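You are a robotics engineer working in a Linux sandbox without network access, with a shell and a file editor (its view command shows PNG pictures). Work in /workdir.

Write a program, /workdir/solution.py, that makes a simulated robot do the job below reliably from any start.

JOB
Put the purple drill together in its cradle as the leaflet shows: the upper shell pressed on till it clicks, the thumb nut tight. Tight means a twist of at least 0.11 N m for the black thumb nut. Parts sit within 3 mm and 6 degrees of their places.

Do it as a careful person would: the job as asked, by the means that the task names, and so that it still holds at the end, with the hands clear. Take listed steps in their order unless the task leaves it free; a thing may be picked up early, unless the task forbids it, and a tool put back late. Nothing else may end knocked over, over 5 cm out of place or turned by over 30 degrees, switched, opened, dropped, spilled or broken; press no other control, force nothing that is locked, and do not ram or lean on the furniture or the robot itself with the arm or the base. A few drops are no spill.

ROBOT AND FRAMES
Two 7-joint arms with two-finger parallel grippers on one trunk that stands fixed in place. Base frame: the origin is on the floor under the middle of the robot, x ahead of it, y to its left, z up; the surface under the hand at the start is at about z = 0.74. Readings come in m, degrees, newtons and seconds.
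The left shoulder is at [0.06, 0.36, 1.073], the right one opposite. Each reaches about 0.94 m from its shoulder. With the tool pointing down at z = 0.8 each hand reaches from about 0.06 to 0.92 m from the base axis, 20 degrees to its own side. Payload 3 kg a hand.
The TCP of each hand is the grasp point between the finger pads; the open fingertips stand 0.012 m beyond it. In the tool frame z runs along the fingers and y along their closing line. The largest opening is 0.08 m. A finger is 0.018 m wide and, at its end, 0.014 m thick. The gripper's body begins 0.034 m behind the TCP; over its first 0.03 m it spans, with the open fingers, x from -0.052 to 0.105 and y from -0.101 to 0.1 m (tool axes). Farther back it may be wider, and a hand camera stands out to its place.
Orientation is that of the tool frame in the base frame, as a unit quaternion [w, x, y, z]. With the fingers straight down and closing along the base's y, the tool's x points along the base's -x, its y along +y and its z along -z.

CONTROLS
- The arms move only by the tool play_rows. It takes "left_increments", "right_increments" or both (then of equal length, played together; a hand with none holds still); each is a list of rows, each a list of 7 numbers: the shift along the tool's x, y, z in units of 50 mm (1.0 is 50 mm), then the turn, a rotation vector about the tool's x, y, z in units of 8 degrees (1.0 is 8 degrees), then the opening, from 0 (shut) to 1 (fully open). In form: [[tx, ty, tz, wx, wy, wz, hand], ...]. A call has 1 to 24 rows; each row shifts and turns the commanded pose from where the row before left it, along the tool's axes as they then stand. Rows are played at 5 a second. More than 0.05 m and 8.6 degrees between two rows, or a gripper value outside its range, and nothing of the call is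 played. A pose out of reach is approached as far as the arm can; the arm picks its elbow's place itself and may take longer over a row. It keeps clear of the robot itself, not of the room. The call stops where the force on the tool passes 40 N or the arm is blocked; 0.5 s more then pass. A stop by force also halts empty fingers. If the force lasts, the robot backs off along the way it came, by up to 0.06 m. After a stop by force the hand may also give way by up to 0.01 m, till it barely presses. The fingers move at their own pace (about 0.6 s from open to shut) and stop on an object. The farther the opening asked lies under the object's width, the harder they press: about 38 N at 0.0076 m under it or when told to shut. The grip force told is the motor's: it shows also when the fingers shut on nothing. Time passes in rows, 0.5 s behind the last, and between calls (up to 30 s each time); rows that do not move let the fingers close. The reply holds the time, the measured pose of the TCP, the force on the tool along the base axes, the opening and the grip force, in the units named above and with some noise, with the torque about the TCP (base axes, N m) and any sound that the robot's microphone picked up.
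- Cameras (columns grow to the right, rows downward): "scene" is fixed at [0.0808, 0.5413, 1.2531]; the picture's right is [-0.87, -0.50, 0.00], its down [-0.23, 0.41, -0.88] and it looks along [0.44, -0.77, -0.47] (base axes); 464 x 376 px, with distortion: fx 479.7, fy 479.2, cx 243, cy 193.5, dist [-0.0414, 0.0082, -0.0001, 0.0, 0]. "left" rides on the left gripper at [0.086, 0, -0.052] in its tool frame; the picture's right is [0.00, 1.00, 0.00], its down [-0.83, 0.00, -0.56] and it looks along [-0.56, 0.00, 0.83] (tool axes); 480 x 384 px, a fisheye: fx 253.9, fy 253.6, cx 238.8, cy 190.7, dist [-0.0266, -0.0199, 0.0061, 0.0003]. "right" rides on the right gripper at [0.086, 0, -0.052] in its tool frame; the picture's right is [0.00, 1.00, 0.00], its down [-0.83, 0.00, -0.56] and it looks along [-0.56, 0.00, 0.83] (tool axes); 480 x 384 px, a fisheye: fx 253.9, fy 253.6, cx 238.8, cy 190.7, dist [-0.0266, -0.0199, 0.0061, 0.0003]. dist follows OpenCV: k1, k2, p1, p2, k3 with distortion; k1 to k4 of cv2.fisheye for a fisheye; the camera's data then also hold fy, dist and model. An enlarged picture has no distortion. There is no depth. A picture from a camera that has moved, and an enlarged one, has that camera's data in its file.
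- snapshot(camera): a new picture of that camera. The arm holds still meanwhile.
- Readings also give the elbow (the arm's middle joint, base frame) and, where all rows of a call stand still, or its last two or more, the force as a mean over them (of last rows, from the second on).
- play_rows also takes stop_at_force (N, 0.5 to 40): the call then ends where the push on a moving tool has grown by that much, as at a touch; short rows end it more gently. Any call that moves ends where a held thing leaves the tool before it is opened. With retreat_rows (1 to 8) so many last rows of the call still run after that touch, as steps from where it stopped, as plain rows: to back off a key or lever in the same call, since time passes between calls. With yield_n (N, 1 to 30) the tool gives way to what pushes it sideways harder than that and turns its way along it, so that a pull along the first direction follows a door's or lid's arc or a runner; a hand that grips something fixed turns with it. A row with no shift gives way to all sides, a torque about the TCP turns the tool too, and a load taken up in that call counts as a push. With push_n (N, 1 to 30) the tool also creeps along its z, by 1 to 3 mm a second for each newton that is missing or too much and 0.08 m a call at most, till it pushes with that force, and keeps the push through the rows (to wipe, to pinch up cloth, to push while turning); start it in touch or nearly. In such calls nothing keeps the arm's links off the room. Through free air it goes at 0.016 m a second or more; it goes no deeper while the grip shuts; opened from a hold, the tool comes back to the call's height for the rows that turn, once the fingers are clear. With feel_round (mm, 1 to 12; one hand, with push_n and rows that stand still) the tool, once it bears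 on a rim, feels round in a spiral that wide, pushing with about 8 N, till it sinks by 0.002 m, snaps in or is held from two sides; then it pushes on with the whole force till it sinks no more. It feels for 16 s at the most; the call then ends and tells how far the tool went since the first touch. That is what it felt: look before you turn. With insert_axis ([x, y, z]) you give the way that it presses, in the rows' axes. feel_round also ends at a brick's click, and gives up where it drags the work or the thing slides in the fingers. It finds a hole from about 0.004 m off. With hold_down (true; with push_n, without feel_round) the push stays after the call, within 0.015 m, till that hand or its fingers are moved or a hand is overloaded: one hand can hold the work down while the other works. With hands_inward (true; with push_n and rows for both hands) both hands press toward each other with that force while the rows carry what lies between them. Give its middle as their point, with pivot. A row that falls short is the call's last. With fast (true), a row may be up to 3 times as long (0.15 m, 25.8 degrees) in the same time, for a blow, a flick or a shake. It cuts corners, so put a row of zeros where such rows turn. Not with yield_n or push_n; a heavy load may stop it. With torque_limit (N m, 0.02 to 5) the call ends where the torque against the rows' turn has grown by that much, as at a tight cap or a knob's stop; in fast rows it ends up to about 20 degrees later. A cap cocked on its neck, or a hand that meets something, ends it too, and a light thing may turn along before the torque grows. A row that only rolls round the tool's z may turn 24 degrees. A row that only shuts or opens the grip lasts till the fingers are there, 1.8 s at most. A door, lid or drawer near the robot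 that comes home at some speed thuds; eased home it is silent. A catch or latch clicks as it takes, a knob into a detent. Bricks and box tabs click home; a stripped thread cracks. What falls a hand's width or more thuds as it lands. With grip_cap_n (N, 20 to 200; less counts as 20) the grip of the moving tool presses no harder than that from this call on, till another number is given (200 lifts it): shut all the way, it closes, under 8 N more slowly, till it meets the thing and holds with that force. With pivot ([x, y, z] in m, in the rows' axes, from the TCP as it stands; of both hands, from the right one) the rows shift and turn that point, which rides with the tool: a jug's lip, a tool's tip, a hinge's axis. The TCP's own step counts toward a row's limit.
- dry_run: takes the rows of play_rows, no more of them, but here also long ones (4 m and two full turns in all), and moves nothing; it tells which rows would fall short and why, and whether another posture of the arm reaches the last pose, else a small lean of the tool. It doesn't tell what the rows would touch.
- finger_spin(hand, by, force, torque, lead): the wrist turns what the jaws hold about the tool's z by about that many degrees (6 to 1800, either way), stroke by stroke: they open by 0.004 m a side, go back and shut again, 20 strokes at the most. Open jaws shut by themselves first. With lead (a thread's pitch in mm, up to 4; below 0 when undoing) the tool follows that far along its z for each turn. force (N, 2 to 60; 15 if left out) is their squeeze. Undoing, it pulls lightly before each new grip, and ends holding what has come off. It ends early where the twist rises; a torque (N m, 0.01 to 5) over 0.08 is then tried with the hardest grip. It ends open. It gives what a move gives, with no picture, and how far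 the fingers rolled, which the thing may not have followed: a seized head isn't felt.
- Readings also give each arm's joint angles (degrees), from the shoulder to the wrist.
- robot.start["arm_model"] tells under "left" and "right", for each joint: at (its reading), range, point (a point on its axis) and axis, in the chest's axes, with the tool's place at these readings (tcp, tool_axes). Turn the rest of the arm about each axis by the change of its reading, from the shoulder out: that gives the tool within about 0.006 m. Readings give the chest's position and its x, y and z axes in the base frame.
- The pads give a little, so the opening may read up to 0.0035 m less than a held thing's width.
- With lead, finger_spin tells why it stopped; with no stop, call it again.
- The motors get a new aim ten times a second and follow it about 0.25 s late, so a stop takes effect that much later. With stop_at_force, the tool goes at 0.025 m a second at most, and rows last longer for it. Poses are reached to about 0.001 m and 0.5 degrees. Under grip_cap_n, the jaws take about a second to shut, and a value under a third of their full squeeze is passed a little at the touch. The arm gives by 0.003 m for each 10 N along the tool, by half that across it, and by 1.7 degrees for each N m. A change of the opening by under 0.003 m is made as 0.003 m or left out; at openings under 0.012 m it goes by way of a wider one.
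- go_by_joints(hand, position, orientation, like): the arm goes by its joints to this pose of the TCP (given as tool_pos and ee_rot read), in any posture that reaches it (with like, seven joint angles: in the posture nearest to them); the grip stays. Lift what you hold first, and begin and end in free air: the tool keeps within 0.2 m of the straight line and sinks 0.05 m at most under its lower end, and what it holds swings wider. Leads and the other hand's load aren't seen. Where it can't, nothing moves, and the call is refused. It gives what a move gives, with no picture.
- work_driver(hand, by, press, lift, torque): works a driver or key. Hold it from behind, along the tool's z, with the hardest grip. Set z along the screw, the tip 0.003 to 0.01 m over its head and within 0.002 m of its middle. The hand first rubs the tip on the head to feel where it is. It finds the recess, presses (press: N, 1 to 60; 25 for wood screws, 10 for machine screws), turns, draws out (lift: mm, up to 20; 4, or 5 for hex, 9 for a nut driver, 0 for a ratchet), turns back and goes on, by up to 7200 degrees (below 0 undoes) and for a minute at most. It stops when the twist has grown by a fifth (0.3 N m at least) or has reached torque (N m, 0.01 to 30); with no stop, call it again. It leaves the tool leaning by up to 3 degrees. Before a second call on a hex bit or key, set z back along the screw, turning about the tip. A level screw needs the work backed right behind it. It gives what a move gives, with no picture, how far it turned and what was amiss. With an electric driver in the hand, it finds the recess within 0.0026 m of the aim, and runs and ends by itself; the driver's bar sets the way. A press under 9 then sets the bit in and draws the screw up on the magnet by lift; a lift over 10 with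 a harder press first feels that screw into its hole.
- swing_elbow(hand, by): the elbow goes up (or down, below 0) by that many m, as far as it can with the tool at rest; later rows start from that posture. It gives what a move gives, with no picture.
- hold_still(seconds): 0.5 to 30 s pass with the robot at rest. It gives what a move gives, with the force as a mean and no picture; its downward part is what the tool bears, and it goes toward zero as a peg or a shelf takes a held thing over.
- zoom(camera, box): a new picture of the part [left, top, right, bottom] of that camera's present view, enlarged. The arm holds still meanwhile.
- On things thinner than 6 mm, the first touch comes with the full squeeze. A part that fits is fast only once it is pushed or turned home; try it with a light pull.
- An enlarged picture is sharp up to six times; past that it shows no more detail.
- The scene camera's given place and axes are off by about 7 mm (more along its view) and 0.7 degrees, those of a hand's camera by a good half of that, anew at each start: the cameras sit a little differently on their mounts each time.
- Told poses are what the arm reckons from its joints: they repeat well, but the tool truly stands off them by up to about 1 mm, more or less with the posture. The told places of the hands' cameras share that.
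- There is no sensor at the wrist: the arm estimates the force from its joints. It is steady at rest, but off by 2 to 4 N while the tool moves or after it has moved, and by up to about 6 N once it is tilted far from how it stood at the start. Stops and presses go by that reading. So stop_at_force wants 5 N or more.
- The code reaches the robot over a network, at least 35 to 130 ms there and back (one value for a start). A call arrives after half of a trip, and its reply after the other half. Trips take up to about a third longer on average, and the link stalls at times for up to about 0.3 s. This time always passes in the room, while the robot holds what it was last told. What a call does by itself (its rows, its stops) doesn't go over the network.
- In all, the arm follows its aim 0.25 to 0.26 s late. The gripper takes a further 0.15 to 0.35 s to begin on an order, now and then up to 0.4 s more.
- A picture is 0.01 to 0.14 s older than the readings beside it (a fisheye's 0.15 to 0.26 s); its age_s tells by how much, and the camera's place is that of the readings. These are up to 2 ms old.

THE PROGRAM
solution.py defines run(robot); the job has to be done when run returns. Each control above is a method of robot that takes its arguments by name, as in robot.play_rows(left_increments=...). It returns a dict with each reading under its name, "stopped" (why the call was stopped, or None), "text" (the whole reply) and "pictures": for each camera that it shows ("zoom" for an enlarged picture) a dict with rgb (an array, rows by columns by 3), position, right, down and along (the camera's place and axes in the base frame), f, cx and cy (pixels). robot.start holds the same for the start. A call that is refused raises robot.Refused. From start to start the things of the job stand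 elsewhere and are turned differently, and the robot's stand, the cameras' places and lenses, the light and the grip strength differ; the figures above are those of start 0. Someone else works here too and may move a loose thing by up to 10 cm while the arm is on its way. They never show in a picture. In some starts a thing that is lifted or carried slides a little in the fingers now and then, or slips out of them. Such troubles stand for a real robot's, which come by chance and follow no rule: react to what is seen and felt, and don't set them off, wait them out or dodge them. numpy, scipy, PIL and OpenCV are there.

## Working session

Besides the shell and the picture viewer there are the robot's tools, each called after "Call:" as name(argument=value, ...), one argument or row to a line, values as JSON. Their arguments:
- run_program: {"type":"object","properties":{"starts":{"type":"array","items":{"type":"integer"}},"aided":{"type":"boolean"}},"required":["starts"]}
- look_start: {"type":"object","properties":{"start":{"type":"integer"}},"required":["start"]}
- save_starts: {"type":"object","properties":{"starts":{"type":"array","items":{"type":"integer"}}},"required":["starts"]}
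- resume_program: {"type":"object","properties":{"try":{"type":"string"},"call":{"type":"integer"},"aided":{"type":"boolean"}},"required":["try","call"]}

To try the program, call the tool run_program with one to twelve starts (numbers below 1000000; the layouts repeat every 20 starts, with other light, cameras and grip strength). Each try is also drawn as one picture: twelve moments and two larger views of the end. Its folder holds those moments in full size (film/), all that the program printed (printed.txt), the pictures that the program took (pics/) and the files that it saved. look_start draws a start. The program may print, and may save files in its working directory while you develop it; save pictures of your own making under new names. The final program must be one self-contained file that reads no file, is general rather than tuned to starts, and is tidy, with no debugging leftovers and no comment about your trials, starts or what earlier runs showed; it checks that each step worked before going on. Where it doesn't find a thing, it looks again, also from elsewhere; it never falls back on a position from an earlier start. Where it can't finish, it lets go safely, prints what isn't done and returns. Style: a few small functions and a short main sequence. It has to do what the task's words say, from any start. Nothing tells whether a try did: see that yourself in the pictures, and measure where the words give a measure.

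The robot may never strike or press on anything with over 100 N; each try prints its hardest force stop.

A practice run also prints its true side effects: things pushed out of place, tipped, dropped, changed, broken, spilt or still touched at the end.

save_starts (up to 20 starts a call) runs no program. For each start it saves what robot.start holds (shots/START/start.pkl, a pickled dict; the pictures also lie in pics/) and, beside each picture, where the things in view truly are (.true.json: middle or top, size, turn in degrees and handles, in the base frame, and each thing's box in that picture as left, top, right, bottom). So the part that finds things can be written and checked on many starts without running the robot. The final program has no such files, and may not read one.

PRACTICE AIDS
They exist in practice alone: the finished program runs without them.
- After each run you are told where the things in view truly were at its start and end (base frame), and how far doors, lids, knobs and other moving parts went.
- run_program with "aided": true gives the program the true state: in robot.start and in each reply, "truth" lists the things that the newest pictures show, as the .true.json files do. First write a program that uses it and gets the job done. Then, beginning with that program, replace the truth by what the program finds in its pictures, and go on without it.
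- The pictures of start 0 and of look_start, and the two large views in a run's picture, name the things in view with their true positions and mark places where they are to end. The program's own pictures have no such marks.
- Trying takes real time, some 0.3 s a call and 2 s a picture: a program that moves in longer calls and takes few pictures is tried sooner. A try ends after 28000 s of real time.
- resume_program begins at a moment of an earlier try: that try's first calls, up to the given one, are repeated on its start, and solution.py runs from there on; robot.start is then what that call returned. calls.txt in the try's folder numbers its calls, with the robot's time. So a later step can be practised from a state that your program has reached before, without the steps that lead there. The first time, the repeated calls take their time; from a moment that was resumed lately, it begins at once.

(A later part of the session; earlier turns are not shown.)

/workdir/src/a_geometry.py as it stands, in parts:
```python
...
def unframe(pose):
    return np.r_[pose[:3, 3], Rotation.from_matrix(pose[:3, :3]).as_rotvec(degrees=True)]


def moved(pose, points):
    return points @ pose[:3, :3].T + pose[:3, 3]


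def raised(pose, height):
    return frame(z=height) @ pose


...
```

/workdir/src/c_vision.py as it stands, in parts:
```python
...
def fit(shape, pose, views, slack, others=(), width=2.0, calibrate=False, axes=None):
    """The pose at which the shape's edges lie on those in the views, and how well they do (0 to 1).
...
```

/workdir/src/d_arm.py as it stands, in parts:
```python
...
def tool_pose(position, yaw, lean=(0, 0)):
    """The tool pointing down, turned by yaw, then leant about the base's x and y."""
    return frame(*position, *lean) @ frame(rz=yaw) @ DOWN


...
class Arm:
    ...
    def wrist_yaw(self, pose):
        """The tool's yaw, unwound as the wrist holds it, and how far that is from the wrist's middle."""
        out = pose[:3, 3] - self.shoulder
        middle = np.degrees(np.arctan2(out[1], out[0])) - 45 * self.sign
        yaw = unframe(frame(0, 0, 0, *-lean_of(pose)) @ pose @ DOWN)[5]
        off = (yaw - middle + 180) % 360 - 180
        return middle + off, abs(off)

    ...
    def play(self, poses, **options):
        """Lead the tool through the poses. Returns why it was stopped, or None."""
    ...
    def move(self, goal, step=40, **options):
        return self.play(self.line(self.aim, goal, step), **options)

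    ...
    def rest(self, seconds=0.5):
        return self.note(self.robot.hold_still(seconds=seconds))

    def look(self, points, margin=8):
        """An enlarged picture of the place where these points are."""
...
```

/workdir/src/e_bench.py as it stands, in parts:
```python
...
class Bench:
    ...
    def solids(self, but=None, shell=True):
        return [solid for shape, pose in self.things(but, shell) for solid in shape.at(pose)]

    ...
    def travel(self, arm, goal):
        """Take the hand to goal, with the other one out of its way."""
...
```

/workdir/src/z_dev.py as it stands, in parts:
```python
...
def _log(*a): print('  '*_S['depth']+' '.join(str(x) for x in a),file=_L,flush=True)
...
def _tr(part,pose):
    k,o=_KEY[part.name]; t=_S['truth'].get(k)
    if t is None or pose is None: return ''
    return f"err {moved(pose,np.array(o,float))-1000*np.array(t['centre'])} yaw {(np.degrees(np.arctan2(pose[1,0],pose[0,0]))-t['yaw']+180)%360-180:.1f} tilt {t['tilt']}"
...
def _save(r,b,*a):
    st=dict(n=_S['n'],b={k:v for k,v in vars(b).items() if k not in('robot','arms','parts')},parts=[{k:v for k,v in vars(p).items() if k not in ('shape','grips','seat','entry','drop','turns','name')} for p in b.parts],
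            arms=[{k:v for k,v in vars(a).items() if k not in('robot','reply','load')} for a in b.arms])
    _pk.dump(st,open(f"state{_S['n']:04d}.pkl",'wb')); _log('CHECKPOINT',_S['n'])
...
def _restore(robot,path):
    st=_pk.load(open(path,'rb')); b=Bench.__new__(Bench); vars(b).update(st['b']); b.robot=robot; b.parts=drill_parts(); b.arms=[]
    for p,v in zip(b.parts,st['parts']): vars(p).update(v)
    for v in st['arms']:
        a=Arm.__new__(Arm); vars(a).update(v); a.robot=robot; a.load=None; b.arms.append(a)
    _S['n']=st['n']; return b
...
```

```bash
cd /workdir && cat src/e_bench.py
```

```text
# ---------------------------------------------------------------- the bench

class Bench:
    """The two arms and all that is known about the things on the table."""

    def __init__(self, robot):
        self.robot = robot
        self.arms = [Arm(robot, 'right'), Arm(robot, 'left')]
        self.parts = drill_parts()
        self.table = 740.0
        self.shell = self.stand = None
        self.clutter = np.zeros((0, 3))

    def things(self, but=None, shell=True):
        known = [(LOWER_SHELL, self.shell if shell else None), (STAND, self.stand)]
        known += [(part.shape, part.pose) for part in self.parts if part is not but]
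        return [(shape, pose) for shape, pose in known if pose is not None]

    def solids(self, but=None, shell=True):
        return [solid for shape, pose in self.things(but, shell) for solid in shape.at(pose)]

    def points(self, but=None):
        return tops(np.vstack([np.zeros((0, 3)), *(moved(pose, shape.skin) for shape, pose in self.things(but))]))

    def upright(self, shape):
        return frame(z=self.table - shape.bottom(np.eye(4)))

    def nearer_arm(self, place):
        return min(self.arms, key=lambda arm: norm(place[:2] - arm.shoulder[:2]) + 100 * arm.sign)

    def park(self, arm):
        home = tool_pose((360, 450 * arm.sign, self.table + 330), -90 * arm.sign)
        if apart(arm.pose, home)[0] > 20:
            self.glide(arm, home)
            arm.raise_elbow()

    def travel(self, arm, goal):
        """Take the hand to goal, with the other one out of its way."""
        self.park(next(other for other in self.arms if other is not arm))
        for _ in range(3):
            self.glide(arm, goal)
            if arm.raise_elbow():
                return
            self.park(arm)
        raise Trouble(f'the {arm.side} arm finds no good posture')

    def glide(self, arm, goal):
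        """Go up, across and down, no higher than the things on the way make it necessary."""
        boxes = hand_boxes(arm.opening)
        if arm.load:
            corners = moved(arm.held, arm.load.shape.corners)
            boxes = np.vstack([boxes, np.c_[corners.min(0), corners.max(0)].ravel()])
        points = np.vstack([self.points(but=arm.load), self.clutter])
        routes = []
        for rise, back in product((0, 15, 30, 50, 80, 120), (0, 100)):
            top = max(arm.aim[2, 3], goal[2, 3]) + rise
            first, last = (arm.drawn_in(raised(pose, top - pose[2, 3]), 5) for pose in (arm.aim, goal))
            way = arm.line(first, last, 10)
            stops = [first, frame(x=-back) @ way[len(way) // 2], last]
            way = [first, *arm.line(*stops[:2], 15), *arm.line(*stops[1:], 15)]
            high = points[points[:, 2] > top - 150]
            routes.append((min(clearance(pose, boxes, high) for pose in way), stops))
            if routes[-1][0] > 12:
                break
        first, middle, last = max(routes, key=lambda route: route[0])[1]
        for leg in [first], [middle, last], [goal]:
            if max(apart(arm.aim, leg[-1])) > 1:
                arm.go(leg)

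    def look_down(self, arm, place, reach=200, height=400):
        """A chart of the table around this place, taken from straight above."""
        out = place[:2] - arm.shoulder[:2]
        yaw = -arm.sign * min(180, 195 - arm.sign * np.degrees(np.arctan2(out[1], out[0])))
        camera = tool_pose((*place[:2], self.table + height), yaw) @ frame(ry=22)
        self.travel(arm, arm.drawn_in(camera @ frame(*-arm.mount[:3, 3])))
        return arm.look(box(-reach, reach, -reach, reach, 0, 0) + [*place[:2], self.table])

    def survey(self, shift=(0, 0)):
        """Views that cover the part of the table which the arms reach."""
        right, left = self.arms
        tiles = [(left, 470, 330), (left, 770, 330), (right, 470, -230), (right, 470, -510),
                 (right, 770, -510), (right, 770, -230), (right, 770, 50), (right, 470, 50)]
        return [self.look_down(arm, np.add((x, y), shift)) for arm, x, y in tiles]

    def calibrate(self, arm):
        """See the empty shell from all round, to learn its place and the camera's place on the hand."""
        views, target = [], self.shell[:3, 3]
        for yaw, pitch in (180, 28), (170, -5), (100, 20), (80, -15), (0, 10), (-10, -20), (-55, 0):
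            turn = tool_pose((0, 0, 0), -arm.sign * yaw) @ frame(ry=pitch)
            back = moved(turn, np.array([0.42, 0, -0.91])) * 215
            self.travel(arm, arm.drawn_in(frame(*target + back) @ turn @ frame(*-arm.mount[:3, 3]), 40))
            views.append(arm.look(moved(self.shell, LOWER_SHELL.points)))
        starts = [max((fit(LOWER_SHELL, self.shell @ frame(x, y), [view], (6, 6, 0.5, 0.2, 0.2, 1), width=4)
                       for x, y in product((-6, 0, 6), repeat=2)), key=lambda found: found[1])[0] for view in views]
        pose, arm.camera_error = reconcile(views, starts, self.shell)
        pose, merit = fit(LOWER_SHELL, pose, views, (3, 3, 3, 0.3, 0.3, 1), width=1.5, calibrate=True)
        if merit < 0.4:
            raise Trouble(f'the {arm.side} camera did not make out the lower shell')
        arm.shell = self.shell = pose
        self.table = pose[2, 3] - SHELL_HEIGHT

    def explore(self):
        """Find the cradle, the parts and whatever else stands about."""
        for arm in self.arms:
            arm.raise_elbow()
        for shift in (0, 0), (-60, 90), (40, -90):
            views = self.survey(shift)
            charts = [Chart(view, self.table) for view in views]
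            matches = search(LOWER_SHELL, [self.upright(LOWER_SHELL)], charts, [])
            if matches:
                break
        else:
            raise Trouble('the cradle was not found')
        self.shell = matches[0][1]
        self.clutter = clutter(charts, self.solids(), self.table, self.shell[0, 3] + 120)
        for arm in self.arms[::-1]:
            self.calibrate(arm)
        charts = [Chart(view, self.table) for view in views]
        for part in sorted(self.parts, key=lambda part: -part.shape.length):
            self.spot(part, charts)
        self.clutter = clutter(charts, self.solids(), self.table, self.shell[0, 3] + 120)

    def spot(self, part, charts, guesses=(), anywhere=True):
        """Look for the part in these charts and note where it is."""
        was = part.pose
        standing = part.shape is SLIDER
        if standing:
            self.stand = None
        shape = SLIDER_IN_STAND if standing else part.shape
        matches = search(shape, [self.upright(shape)] * anywhere, charts, self.solids(but=part), guesses)
        part.pose = matches[0][1] if matches else None
        if matches and was is not None:
            part.pose = min((part.pose @ frame(rz=turn) for turn in part.turns), key=lambda pose: apart(was, pose)[1])
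        if standing:
            self.stand = part.pose
        return part.pose is not None

    def find(self, part, near=None):
        """Look for the part around a place, then everywhere."""
        if near is not None and self.spot(part, [Chart(self.look_down(self.nearer_arm(near), near), self.table)]):
            return
        for shift in (-50, 80), (30, -70):
            if self.spot(part, [Chart(view, self.table) for view in self.survey(shift)]):
                return
        raise Trouble(f'the {part.name} was not found')


def reconcile(views, poses, pose):
    """The one pose of a thing, and the camera's error, that explain where it seemed to be in each view."""
    def misfit(v):
        return np.r_[np.concatenate([(view.told @ frame(*v[6:]) @ inv(view.pose) @ seemed - pose @ frame(*v[:6]))[:2, 3]
                                     for view, seemed in zip(views, poses)]), v / [9, 9, 3, 0.01, 0.01, 0.01, 4, 4, 4, 0.4, 0.4, 0.4]]
    best = least_squares(misfit, np.zeros(12), loss='soft_l1').x
    return pose @ frame(*best[:6]), frame(*best[6:])


# ---------------------------------------------------------------- choosing a grip

@dataclass
class Plan:
    """The arm takes the part with the tool at grip (in the part's frame) and lets go lift above goal."""
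    cost: float
    arm: Arm
    grip: np.ndarray
    width: float
    opening: float = None
    goal: np.ndarray = None
    release: float = None
    lift: float = None
    seats: bool = True


def holds(bench, part):
    """Every way in which an arm could hold the part, the plainest first."""
    found = []
    for grip in part.grips:
        for flip, pitch, roll, depth in product((0, 180), range(-30, 31, 6), grip.rolls, grip.depths):
            tool = frame(*grip.point, rz=grip.yaw + flip) @ DOWN @ frame(ry=pitch) @ frame(rx=roll) @ frame(z=depth - 12)
            cost = grip.cost + 0.7 * abs(pitch) + 1.2 * abs(roll) + 3 * (grip.depths[0] - depth)
            found += [Plan(cost + 3 * (arm.sign + 1), arm, tool, grip.width, release=grip.width + 5 + 0.2 * abs(roll))
                      for arm in bench.arms]
    return sorted(found, key=lambda plan: plan.cost)


def strain(bench, arm, tool):
    """What it costs to be at the limit of the arm's reach, or close to the clutter."""
    if not arm.reaches(tool):
        return np.inf
    return (0.5 * max(0, 35 - arm.spare_reach(tool)) + 0.3 * max(0, arm.wrist_yaw(tool)[1] - 135)
            + 3 * max(0, 8 - clearance(tool, hand_boxes(50), bench.clutter)))


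def room(bench, tool, opening, points):
    """How much room the hand has here, to the table and to these points."""
    boxes = hand_boxes(opening)
    return min(clearance(tool, boxes, points), 2 * (extents(tool, boxes)[0][:, 2].min() - bench.table))


def taking(bench, plan, part, pose, points):
    """The plan, with the opening that gets the fingers round the part at this pose."""
    tool = pose @ plan.grip
    cost = strain(bench, plan.arm, tool)
    if cost == np.inf or clearance(plan.grip, hand_boxes(plan.width + 2), part.shape.skin) < 0.2:
        return replace(plan, cost=np.inf)
    spare, side = max((min(side, room(bench, tool, plan.width + 2 * side, points)), side) for side in (6, 4, 2.5, 1.5))
    cost += 3 * max(0, 4 - spare) ** 2 if spare > 0.3 else np.inf
    return replace(plan, cost=plan.cost + cost + apart(plan.arm.pose, tool)[1] / 40, opening=plan.width + 2 * side)


def leaving(bench, plan, goal, drop, points):
    """The plan, with the least height over goal at which the fingers can let go."""
    cost = strain(bench, plan.arm, goal @ plan.grip)
    for lift in range(drop + 1) if cost < np.inf else ():
        if room(bench, raised(goal, lift) @ plan.grip, plan.release, points) > 1.2:
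            return replace(plan, cost=plan.cost + cost + 1.5 * lift, goal=goal, lift=lift)
    return replace(plan, cost=np.inf)


def cheapest(plans, step):
    """The best that step makes of these plans, which come in the order of their costs."""
    best = replace(plans[0], cost=np.inf)
    for plan in plans:
        if plan.cost >= best.cost:
            break
        best = min(best, step(plan), key=lambda plan: plan.cost)
    return best


def seating(bench, plan, part, points):
    if plan.cost == np.inf or (part.shape is NUT and plan.grip[2, 2] > -0.9999):
        return replace(plan, cost=np.inf)
    seats = [plan.arm.shell @ frame(*part.seat, rz=turn) for turn in part.turns]
    seats = sorted(seats, key=lambda seat: plan.arm.wrist_yaw(seat @ plan.grip)[1])[:6]
    return min((leaving(bench, plan, seat, part.drop, points) for seat in seats), key=lambda plan: plan.cost)


def free_places(bench, part, points):
    """Bare places on the mat where the part could be set down, the handiest first."""
    places = np.mgrid[400:700:20, -460:460:20].reshape(2, -1).T
    space = KDTree(np.vstack([points, bench.clutter])[:, :2]).query(places)[0] - part.shape.length / 2
    cost = (norm(places - bench.shell[:2, 3], axis=1) + 0.5 * norm(places - part.pose[:2, 3], axis=1)
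            + 20 * np.maximum(0, 45 - space))
    return places[np.argsort(cost)[:40:8]]


def choose(bench, part):
    """The best way to take the part: straight to its seat, or first to a place where it is easier to take."""
    points, plans = bench.points(but=part), holds(bench, part)
    direct = cheapest(plans, lambda plan: seating(bench, taking(bench, plan, part, part.pose, points), part, points))
    first = cheapest(plans, lambda plan: taking(bench, plan, part, part.pose, points))
    second = cheapest(plans, lambda plan: seating(bench, plan, part, points))
    if direct.cost < np.inf and direct.cost < first.cost + second.cost + 35:
        return direct
    if first.cost + second.cost == np.inf:
        raise Trouble(f'there is no way to grip the {part.name}')
    goals = [frame(*place, rz=yaw) @ bench.upright(part.shape)
             for place in free_places(bench, part, points) for yaw in range(0, 360, 30)]
    goal = min(goals, key=lambda goal: leaving(bench, first, goal, 0, points).cost
               + taking(bench, second, part, goal, points).cost)
    return replace(first, goal=goal, lift=0, seats=False)
```

```bash
cd /workdir && cat src/f_job.py src/z_dev.py mk lg sub.py
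```

```text
# ---------------------------------------------------------------- taking a part

def locate(bench, part):
    """Measure the part from close above, and search for it if it is no longer there."""
    for _ in range(4):
        if part.pose is None:
            bench.find(part)
        was = part.pose
        view = bench.look_down(bench.nearer_arm(was[:3, 3]), was[:3, 3], part.shape.length / 2 + 35, 240)
        if not bench.spot(part, [Chart(view, bench.table)], [was, was @ frame(rz=180)]):
            bench.find(part, near=was[:3, 3])
        elif apart(was, part.pose)[0] < 15:
            return
    raise Trouble(f'the {part.name} could not be measured')


def take(bench, part, plan):
    """Grip the part as planned, measure how it sits in the fingers, and lift it."""
    arm, was = plan.arm, part.pose
    arm.grip = min(80, plan.opening)
    bench.travel(arm, was @ plan.grip @ frame(z=-45))
    seen = bench.spot(part, [Chart(arm.look(moved(was, part.shape.skin), 22), bench.table)], [was], anywhere=False)
    if not seen or apart(was, part.pose)[0] > 5:
        part.pose = was
        raise Mishap(f'the {part.name} is not where it was')
    tool = part.pose @ plan.grip
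    arm.settle(tool @ frame(z=-30), np.zeros((1, 3)), 0.4)
    if arm.move(tool, step=5, stop_at_force=9):
        raise Mishap(f'the fingers met something on their way to the {part.name}')
    arm.settle(tool, np.zeros((1, 3)), 0.4)
    arm.set_grip(0)
    view = arm.look(moved(part.pose, part.shape.skin))
    if not holding(arm, plan):
        arm.set_grip(plan.opening)
        raise Mishap(f'the fingers did not close on the {part.name}')
    others = bench.solids(but=part)
    part.pose = fit(part.shape, view.tool @ inv(plan.grip), [view], (1.5, 1.5, 0.3, 0.3, 0.3, 2), others, 1.2)[0]
    arm.load, arm.held = part, inv(view.tool) @ part.pose
    arm.seemed = inv(view.tool) @ fit(part.shape, part.pose, [view], IN_HAND, others, 0.5, axes=view.tool)[0]
    arm.go([raised(arm.aim, 45)])
    check_hold(arm, plan)


def holding(arm, plan):
    return abs(arm.opening + 1 - plan.width) < 3


def check_hold(arm, plan):
    if not holding(arm, plan):
        raise Mishap(f'the {arm.load.name} slipped out of the fingers')


def measure_hold(bench, arm, plan):
    """See whether the load has slid in the fingers, and allow for it."""
    part, others = arm.load, bench.solids(but=arm.load)
    view = arm.look(moved(arm.pose @ arm.held, part.shape.skin), 24)
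    check_hold(arm, plan)
    slides = [frame()] + [frame(x, 0, z + 7, ry=ry) @ frame(z=-7)
                          for x, z, ry in product(range(-7, 8), range(-4, 9), range(-21, 22, 3))]
    starts = likeliest(part.shape, [view.tool @ slide @ arm.seemed for slide in slides], view, others)
    fits = [fit(part.shape, start, [view], IN_HAND, others, 0.8, axes=view.tool) for start in starts]
    seems = inv(view.tool) @ max(fits, key=lambda found: found[1] + 0.02 * (found is fits[0]))[0]
    distance, angle = apart(arm.seemed, seems)
    if distance > 0.8 or angle > 2:
        arm.held, arm.seemed = seems @ inv(arm.seemed) @ arm.held, seems


def let_go(arm, plan):
    """Open the fingers a little and draw them back."""
    arm.set_grip(plan.release)
    arm.rest()
    arm.load = None
    arm.go([arm.aim @ frame(z=-20), raised(arm.aim @ frame(z=-20), 30)])


def set_down(bench, part, plan):
    arm = plan.arm
    bench.travel(arm, raised(plan.goal, 40) @ inv(arm.held))
    measure_hold(bench, arm, plan)
    arm.go([raised(plan.goal, 10) @ inv(arm.held)])
    arm.move(raised(plan.goal, 0.3) @ inv(arm.held), step=3, stop_at_force=8)
    part.pose = plan.goal
    let_go(arm, plan)


# ---------------------------------------------------------------- seating a part

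def sight_seat(bench, arm, plan):
    """The part's goal, corrected by what the camera sees of the lower shell from here."""
    part = arm.load
    view = arm.look(ring(*plan.goal[:2, 3], arm.shell[2, 3], 55))
    others = [*bench.solids(but=part, shell=False), *part.shape.at(view.tool @ arm.held)]
    shell = fit(LOWER_SHELL, arm.shell, [view], (0.7, 0.7, 0.3, 0.05, 0.05, 0.2), others, 0.8)[0]
    return shell @ inv(arm.shell) @ plan.goal


def height_over(arm, goal):
    return (arm.pose @ arm.held)[2, 3] - goal[2, 3]


def lower(bench, part, plan, goal):
    """Lower the load into its seat. Where it meets a rim, try again a little to the side."""
    arm = plan.arm
    for x, y in [(0, 0), (0, 0), *ring(0, 0, 0, 0.9)[:-1:10, :2], *ring(0, 0, 0, 1.7)[:-1:5, :2]]:
        there = frame(x, y) @ goal
        arm.settle(raised(there, part.entry + 2) @ inv(arm.held), moved(arm.held, part.shape.corners), 0.3)
        arm.move(raised(there, plan.lift) @ inv(arm.held), step=2, stop_at_force=7)
        check_hold(arm, plan)
        if height_over(arm, goal) < plan.lift + 3:
            return
        arm.go([raised(arm.aim, part.entry + 4 - height_over(arm, goal))])
        measure_hold(bench, arm, plan)
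    raise Mishap(f'the {part.name} did not go in')


def put_in(bench, part, plan):
    arm = plan.arm
    bench.travel(arm, raised(plan.goal, part.entry + 12) @ inv(arm.held))
    measure_hold(bench, arm, plan)
    goal = sight_seat(bench, arm, plan)
    lower(bench, part, plan, goal)
    part.pose = plan.goal
    if part.shape is NUT:
        return
    let_go(arm, plan)
    view = arm.look(moved(goal, part.shape.skin), 14)
    part.pose = fit(part.shape, goal, [view], (1, 1, 3, 3, 3, 2), bench.solids(but=part), 1.5)[0]


def recover(bench, part, plan):
    """After a mishap: get the hand clear, and put down what it still holds."""
    arm = plan.arm
    arm.rest()
    if arm.load:
        part.pose = arm.pose @ arm.held
        if not holding(arm, plan):
            arm.load = None
            part.pose = frame(*part.pose[:2, 3], rz=unframe(part.pose)[5]) @ bench.upright(part.shape)
    arm.move(raised(arm.aim, max(0, bench.table + 130 - arm.aim[2, 3])))
    if arm.load:
        raise Trouble('still holding')


def place(bench, part):
    for _ in range(8):
        locate(bench, part)
        plan = choose(bench, part)
        try:
            take(bench, part, plan)
            if plan.seats:
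                put_in(bench, part, plan)
                return
            set_down(bench, part, plan)
        except Mishap as mishap:
            print(f'Trying again: {mishap}')
            recover(bench, part, plan)
    raise Trouble(f'the {part.name} could not be put in')


def run(robot):
    bench = Bench(robot)
    try:
        bench.explore()
        for part in bench.parts[:7]:
            place(bench, part)
    except Trouble as trouble:
        print('Not done:', trouble)


# ======== development wrapper (not part of the final program)
import time as _t, pickle as _pk, functools as _ft, traceback as _tb
_L=open('log.txt','w'); _S=dict(n=0,truth={},depth=0,bench=None,t0=_t.time(),k=0)
np.set_printoptions(precision=1,suppress=True,linewidth=200)
def _log(*a): print('  '*_S['depth']+' '.join(str(x) for x in a),file=_L,flush=True)
_KEY={'gearbox':('drill gearbox',(0,0,0)),'motor':('drill motor',(0,0,0)),'trigger switch':('trigger switch',(14,0,0)),'direction slider':('direction slider',(0,0,0)),'speed board':('speed control board',(0,0,0)),'work light':('work light',(5,0,0)),'contact block':('contact block',(0,-7.5,0)),'upper shell':('upper drill shell',(0,0,14.5)),'bit holder':('bit holder',(0,0,0)),'thumb nut':('black thumb nut',(0,0,0))}
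def _p(pose): return None if pose is None else unframe(pose)
def _tr(part,pose):
    k,o=_KEY[part.name]; t=_S['truth'].get(k)
    if t is None or pose is None: return ''
    return f"err {moved(pose,np.array(o,float))-1000*np.array(t['centre'])} yaw {(np.degrees(np.arctan2(pose[1,0],pose[0,0]))-t['yaw']+180)%360-180:.1f} tilt {t['tilt']}"
class _Rb:
    def __init__(s,r): s.r=r; s.start=r.start; s.Refused=r.Refused
    def __getattr__(s,name):
        f=getattr(s.r,name)
        def g(**k):
            _S['n']+=1; rep=f(**k)
            if rep.get('truth'):
                tr=rep['truth']; tr=tr['things'] if isinstance(tr,dict) else tr
                _S['truth'].update({t['name']:t for t in tr})
            o={a:b for a,b in k.items() if 'increments' not in a and a not in('seconds','camera','box','insert_axis') and name!='swing_elbow'}
            extra=[l for l in rep['text'].split('\n') if any(w in l.lower() for w in('sound','click','thud','heard','crack'))]
            if rep['stopped'] or (o and name!='dry_run') or extra:
                sd='left' if 'left_increments' in k or k.get('hand')=='left' else 'right'
                _log(f"#{_S['n']}",name,o,'STOP:',rep['stopped'] and rep['stopped'].split('): ')[-1][:70],'F',rep.get(sd+'_wrist_force'),'pos',rep.get(sd+'_tool_pos'),'op',rep.get(sd+'_opening'),extra)
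                if 'feel_round' in k or name=='finger_spin' or extra: _log('    TEXT',' | '.join(l for l in rep['text'].split('\n') if not l.startswith(('left_','right_','chest','clock')))[:600])
            return rep
        return g
def _wrap(name,after=None,owner=None):
    f=getattr(owner,name) if owner else globals()[name]
    def g(*a,**k):
        if not after: _log(f"#{_S['n']} [{_t.time()-_S['t0']:.0f}s]",name,*[x.name for x in a if isinstance(x,Part)]); _S['depth']+=1
        try: r=f(*a,**k)
        except (Mishap,Trouble) as e:
            if not after: _log('!!',type(e).__name__,e)
            raise
        finally:
            if not after: _S['depth']-=1
        if after: after(r,*a,**k)
        return r
    setattr(owner,name,g) if owner else globals().__setitem__(name,g)
def _overlay(view,shape,poses):
    im=np.clip(view.image,0,255).astype(np.uint8)[:,:,::-1].copy()
    for p,c in zip(poses,[(255,255,0),(0,0,255)]):
        P,_=shape.edges_from(moved(inv(p),view.pose[:3,3]))
        for u in np.round(view.pixels(moved(p,P))).astype(int):
            if (u>=0).all() and u[0]<im.shape[1] and u[1]<im.shape[0]: im[u[1],u[0]]=c
    return im
def _fit(r,shape,pose,views,slack,*a,**k):
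    _S.setdefault('fits',[]).append(r); _S['view']=views[-1]
    if slack is ON_TABLE or _S.get('quiet'): return
    nm=[n for n,v in globals().items() if v is shape][0]; _S['k']+=1
    _log(f"#{_S['n']} fit{_S['k']}",nm,'moved',unframe(inv(pose)@r[0]),f'merit {r[1]:.2f}')
    cv2.imwrite(f"fit{_S['k']:03d}.jpg",_overlay(views[-1],shape,[r[0]]),[1,92])
def _search(r,shape,*a,**k):
    nm=[n for n,v in globals().items() if v is shape][0]
    _log(f"#{_S['n']} search",nm,[(round(float(m),2),_p(p)[[0,1,5]]) for m,p in r[:3]])
def _desc(p):
    z=p.grip[:3,:3].T@[0,0,-1]
    return f'{p.arm.side} cost {p.cost:.0f} pitch {np.degrees(np.arcsin(z[0])):.0f} roll {np.degrees(np.arcsin(z[1])):.0f} w {p.width} open {p.opening} lift {p.lift} seats {p.seats} goal {_p(p.goal)}'
def _quiet(name,owner):
    f=getattr(owner,name)
    def g(*a,**k):
        _S['quiet']=True
        try: return f(*a,**k)
        finally: _S['quiet']=False
    setattr(owner,name,g)
_wrap('fit',_fit); _wrap('search',_search); _quiet('calibrate',Bench)
_wrap('spot',lambda r,b,part,*a,**k:_log('spot',part.name,_p(part.pose),_tr(part,part.pose)),Bench)
_wrap('calibrate',lambda r,b,arm:_log('cal',arm.side,np.round(unframe(arm.camera_error),2).tolist(),np.round(unframe(arm.shell),2).tolist()),Bench)
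_wrap('choose',lambda r,*a,**k:_log('plan',_desc(r)))
_wrap('settle',lambda r,arm,goal,*a,**k:_log(f"#{_S['n']} settle",unframe(inv(goal)@arm.pose)),Arm)
_wrap('take',lambda r,b,part,plan:_log('held vs plan',unframe(plan.grip@plan.arm.held),'opening',plan.arm.opening,_tr(part,part.pose)))
_wrap('put_in',lambda r,b,part,plan:_log('seated?',unframe(inv(plan.goal)@part.pose),_tr(part,plan.goal)))
_wrap('raise_elbow',lambda r,arm:r or _log('FLIPPED',arm.reply[arm.side+'_joint angles']),Arm)
_wrap('lower',lambda r,b,part,plan,goal:_log('lowered',unframe(inv(goal)@plan.arm.pose@plan.arm.held),'lift',plan.lift))
for _n in 'place locate take put_in set_down let_go'.split(): _wrap(_n)
_mh=measure_hold
def measure_hold(b,arm,plan):
    was=arm.seemed; _S['quiet']=True; _S['fits']=[]
    try: _mh(b,arm,plan)
    finally: _S['quiet']=False
    F=_S['fits']; _S['k']+=1; v=_S['view']; best=max(F,key=lambda f:f[1])
    _log(f"#{_S['n']} hold{_S['k']}",'SLID' if arm.seemed is not was else 'same',unframe(inv(v.tool)@best[0]@inv(was)),[round(float(f[1]),2) for f in F],'op',round(arm.opening,1))
    cv2.imwrite(f"fit{_S['k']:03d}.jpg",_overlay(v,arm.load.shape,[v.tool@arm.seemed]),[1,92])
_wrap('find',None,Bench)
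def _save(r,b,*a):
    st=dict(n=_S['n'],b={k:v for k,v in vars(b).items() if k not in('robot','arms','parts')},parts=[{k:v for k,v in vars(p).items() if k not in ('shape','grips','seat','entry','drop','turns','name')} for p in b.parts],
            arms=[{k:v for k,v in vars(a).items() if k not in('robot','reply','load')} for a in b.arms])
    _pk.dump(st,open(f"state{_S['n']:04d}.pkl",'wb')); _log('CHECKPOINT',_S['n'])
_wrap('place',_save); _wrap('explore',_save,Bench)
def _restore(robot,path):
    st=_pk.load(open(path,'rb')); b=Bench.__new__(Bench); vars(b).update(st['b']); b.robot=robot; b.parts=drill_parts(); b.arms=[]
    for p,v in zip(b.parts,st['parts']): vars(p).update(v)
    for v in st['arms']:
        a=Arm.__new__(Arm); vars(a).update(v); a.robot=robot; a.load=None; b.arms.append(a)
    _S['n']=st['n']; return b
_run=run
def run(robot):
    try: (globals().get('_resume') or _run)(_Rb(robot))
    except Exception: _log(_tb.format_exc()); print(_tb.format_exc()[-600:])
    _log('END',_S['n'],f"{_t.time()-_S['t0']:.0f}s")
#!/bin/bash
cd /workdir; cat src/[a-f]_*.py src/z_dev.py $1 > solution.py; python -c "import ast;ast.parse(open('solution.py').read())"
#!/bin/bash
cat /workdir/runs/$1*/log.txt | grep -v "search\|measure_hold\|let_go\| locate\|: 9} STOP: None\|] take\|] put_in" | cut -c1-${2:-230}
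def sub(f,a,b):
    f='/workdir/src/'+[x for x in __import__('os').listdir('/workdir/src') if x.startswith(f)][0]
    s=open(f).read(); assert s.count(a)==1,(f,a,s.count(a)); open(f,'w').write(s.replace(a,b))
def between(f,a,b,new):
    f='/workdir/src/'+[x for x in __import__('os').listdir('/workdir/src') if x.startswith(f)][0]
    s=open(f).read(); i=s.index(a); j=s.index(b,i) if b else len(s); open(f,'w').write(s[:i]+new+s[j:])
```

```bash
cd /workdir && ls runs runs/017* tmp | head -150; ./lg 017 | tail -30
```

```text
runs:
002_start0
003_start0
004_start2
005_start2
006_start3
007_start0
008_start0
009_start1
009_start10
009_start11
009_start12
009_start2
009_start3
009_start4
009_start5
009_start6
009_start7
009_start8
009_start9
010_start13
010_start14
010_start15
010_start16
010_start17
010_start18
010_start19
011_start2
012_start0
012_start2
013_start2
014_start2
015_start2
016_start2
017_start2

runs/017_start2:
calls.txt
film
film.png
fit001.jpg
fit002.jpg
fit003.jpg
fit004.jpg
fit005.jpg
fit006.jpg
fit007.jpg
fit008.jpg
fit009.jpg
fit010.jpg
fit011.jpg
fit012.jpg
fit013.jpg
fit014.jpg
fit015.jpg
log.txt
pics
printed.txt
solution.py
state0401.pkl
state0446.pkl
state0502.pkl

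tmp:
S.pkl
a.png
b.png
c.png
clutter.pkl
o1
o2
o_block.png
o_board.png
o_gearbox.png
o_holder.png
o_light.png
o_motor.png
o_nut.png
o_shell.png
o_slider.png
o_switch.png
p0.png
p1.png
p2.png
p3.png
p4.png
p5.png
p6.png
p7.png
p8.png
prof
survey.pkl
x.py
    #419 fit6 CONTACTS moved [ 1.   0.3 -0.1 -0.1  0.1 -0.5] merit 0.69
    #419 fit7 CONTACTS moved [-0.1 -0.  -0.1 -0.1  0.4  0.1] merit 0.70
    held vs plan [ 1.   0.3 -0.1 -0.1  0.1 -0.5] opening 18.599999999999998 err [  0.1   0.6 -44.7] yaw -1.3 tilt 0
    #426 hold8 same [-0.5  0.1  0.   0.3  0.7 -0.2] [0.8, 0.78, 0.78, 0.76, 0.8, 0.51, 0.67] op 18.6
    #428 fit9 LOWER_SHELL moved [ 0.6  0.2  0.  -0.  -0.   0.1] merit 0.71
    #440 settle [ 0.1 -0.4  0.   0.1  0.1 -0. ]
    #441 play_rows {'stop_at_force': 7} STOP: None F [-0.9, -1.1, 0.3] pos [0.5394, 0.0106, 0.7966] op 0.0186 []
    lowered [-0.3  0.2 -0.   0.1 -0.1  0. ] lift 0
    #446 fit10 CONTACTS moved [-1.3  0.6  0.1  0.5  0.  -0.1] merit 0.80
    seated? [-0.6  0.8  0.1  0.5  0.  -0.1] err [-0.1 -0.1 -0.1] yaw -0.2 tilt 0
CHECKPOINT 446
#446 [395s] place upper shell
    spot upper shell [471.8 231.3 740.9   0.   -0.  117.4] err [ 0.8 -0.7  0.4] yaw 0.4 tilt 0
  plan right cost 2 pitch 0 roll 0 w 44 open 56 lift 0 seats True goal [620.8  -2.4 779.    0.1   0.  -90.2]
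    spot upper shell [472.3 231.9 740.8   0.    0.  117.1] err [ 1.3 -0.1  0.3] yaw 0.1 tilt 0
    #466 settle [-0.   0.   0.   0.  -0.1  0.1]
    #471 settle [-0.3 -0.1  0.3  0.  -0.1  0.1]
    #474 fit11 UPPER_SHELL moved [-0.1  1.3  0.2  0.3 -0.1  0.1] merit 0.68
    #474 fit12 UPPER_SHELL moved [ 0.1 -0.   0.2  0.1 -0.3 -0.1] merit 0.68
    held vs plan [-0.1  1.3  0.2  0.3 -0.1  0.1] opening 42.8 err [  2.    0.8 -44.6] yaw -0.7 tilt 0
    #481 hold13 same [-0.  -0.  -0.  -0.1 -0.  -0. ] [0.69, 0.69, 0.69, 0.69, 0.61, 0.57, 0.69] op 42.8
    #483 fit14 LOWER_SHELL moved [-0.  0.  0. -0. -0. -0.] merit 0.00
    #495 settle [-0.4  0.  -0.5  0.  -0.1 -0.2]
    #496 play_rows {'stop_at_force': 7} STOP: None F [-2.0, 0.8, -1.9] pos [0.5993, 0.0124, 0.7973] op 0.0428 []
    #497 play_rows {'stop_at_force': 7} STOP: None F [-3.1, -0.7, 3.1] pos [0.5998, 0.0123, 0.7959] op 0.0428 []
    lowered [-0.3  0.2  2.   0.1 -0.2  0.2] lift 0
    #502 fit15 UPPER_SHELL moved [ 0.3  0.   1.6 -1.  -1.3 -0.3] merit 0.65
    seated? [ 0.3  0.   1.6 -1.  -1.3 -0.3] err [-0.2 -0.5 -1.5] yaw -0.2 tilt 0
CHECKPOINT 502
END 502 484s
```

View /workdir/start0/pics/000_scene.png

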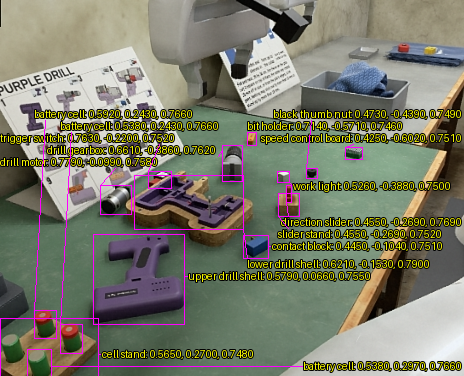

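```bash
cd /workdir && cat > tmp/x.py <<'EOF'
def _resume(robot):
    b=_restore(robot,'/workdir/runs/017_start2/state0502.pkl')
    arm=b.arms[0]; arm.rest()
    up=b.parts[7]
    for (x,y,z) in [(-5,15,20),(0,60,26),(0,-78,20)]:
        spot=moved(arm.shell,np.array([x,y,z]))
        yaw=arm.wrist_yaw(arm.pose)[0]
        tool=tool_pose(spot+[0,0,12],yaw)
        arm.grip=0
        b.travel(arm,raised(tool,25))
        arm.rest()
        _log('over',arm.reply['right_wrist_force'],arm.opening)
        arm.move(raised(tool,-3),step=2,stop_at_force=6)
        _log('touch',unframe(inv(tool)@arm.pose))
        for f in (10,20,30):
            arm.play([arm.aim]*8,push_n=f)
            _log('push',f,unframe(inv(tool)@arm.pose),arm.reply['text'].replace('\n',' | ')[:1200])
            arm.aim=arm.pose
        arm.move(raised(tool,30),step=10)
        view=arm.look(moved(arm.shell,up.shape.skin),14)
        fit(up.shape,arm.shell,[view],(1,1,3,3,3,2),b.solids(but=up),1.5)
        _log(_tr(up,arm.shell))
    _save(None,b)
EOF
./mk tmp/x.py
```

```text
(no output)
```

Call:
resume_program(
  try="017_start2",
  call=502,
  aided=true,
)

```text
start 2: the program ran to its end; ended at 674 s after 34 calls; force stops 0; side effects: none; picture: runs/018_start2/film.png
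truly, at the start (base frame, m): drill motor middle [0.656, -0.266, 0.758], turned 100.0 degrees; drill gearbox middle [0.738, -0.334, 0.762], turned 84.0 degrees; trigger switch middle [0.626, -0.175, 0.752], turned 104.0 degrees; speed control board middle [0.617, -0.411, 0.751], turned 101.0 degrees; contact block middle [0.423, 0.02, 0.751], turned -128.0 degrees; work light middle [0.462, -0.339, 0.75], turned 165.0 degrees; direction slider middle [0.501, -0.124, 0.769], turned -95.0 degrees; bit holder middle [0.538, -0.219, 0.746], turned -9.0 degrees; upper drill shell middle [0.471, 0.232, 0.755], turned 117.0 degrees; black thumb nut middle [0.494, -0.29, 0.749], turned -60.0 degrees; battery cell middle [0.592, 0.393, 0.766], turned 90.0 degrees; battery cell middle [0.538, 0.393, 0.766], turned 90.0 degrees; lower drill shell middle [0.621, -0.003, 0.79], turned -90.0 degrees; slider stand middle [0.501, -0.124, 0.752], turned -95.0 degrees; battery cell middle [0.592, 0.447, 0.766], turned 90.0 degrees; cell stand middle [0.565, 0.42, 0.748], turned -90.0 degrees
truly, at the end (base frame, m): drill motor middle [0.691, 0.022, 0.779], turned -90.0 degrees; drill gearbox middle [0.691, -0.079, 0.779], turned -90.0 degrees; trigger switch middle [0.636, -0.011, 0.779], turned -89.0 degrees; speed control board middle [0.605, -0.13, 0.751], turned -108.0 degrees; contact block middle [0.533, 0.01, 0.779], turned -90.0 degrees; work light middle [0.543, -0.038, 0.779], turned -90.0 degrees; direction slider middle [0.66, -0.003, 0.779], turned 90.0 degrees; bit holder middle [0.538, -0.219, 0.746], turned -9.0 degrees; upper drill shell middle [0.621, -0.002, 0.794], turned -90.0 degrees; black thumb nut middle [0.494, -0.29, 0.749], turned -60.0 degrees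; lower drill shell middle [0.621, -0.002, 0.79], turned -90.0 degrees; slider stand middle [0.501, -0.124, 0.752], turned -95.0 degrees; battery cell middle [0.538, 0.447, 0.766], turned 90.0 degrees; battery cell middle [0.538, 0.393, 0.766], turned 90.0 degrees; purple drill leaflet middle [0.909, 0.039, 0.873], turned -91.0 degrees; battery cell middle [0.592, 0.447, 0.766], turned 90.0 degrees
```

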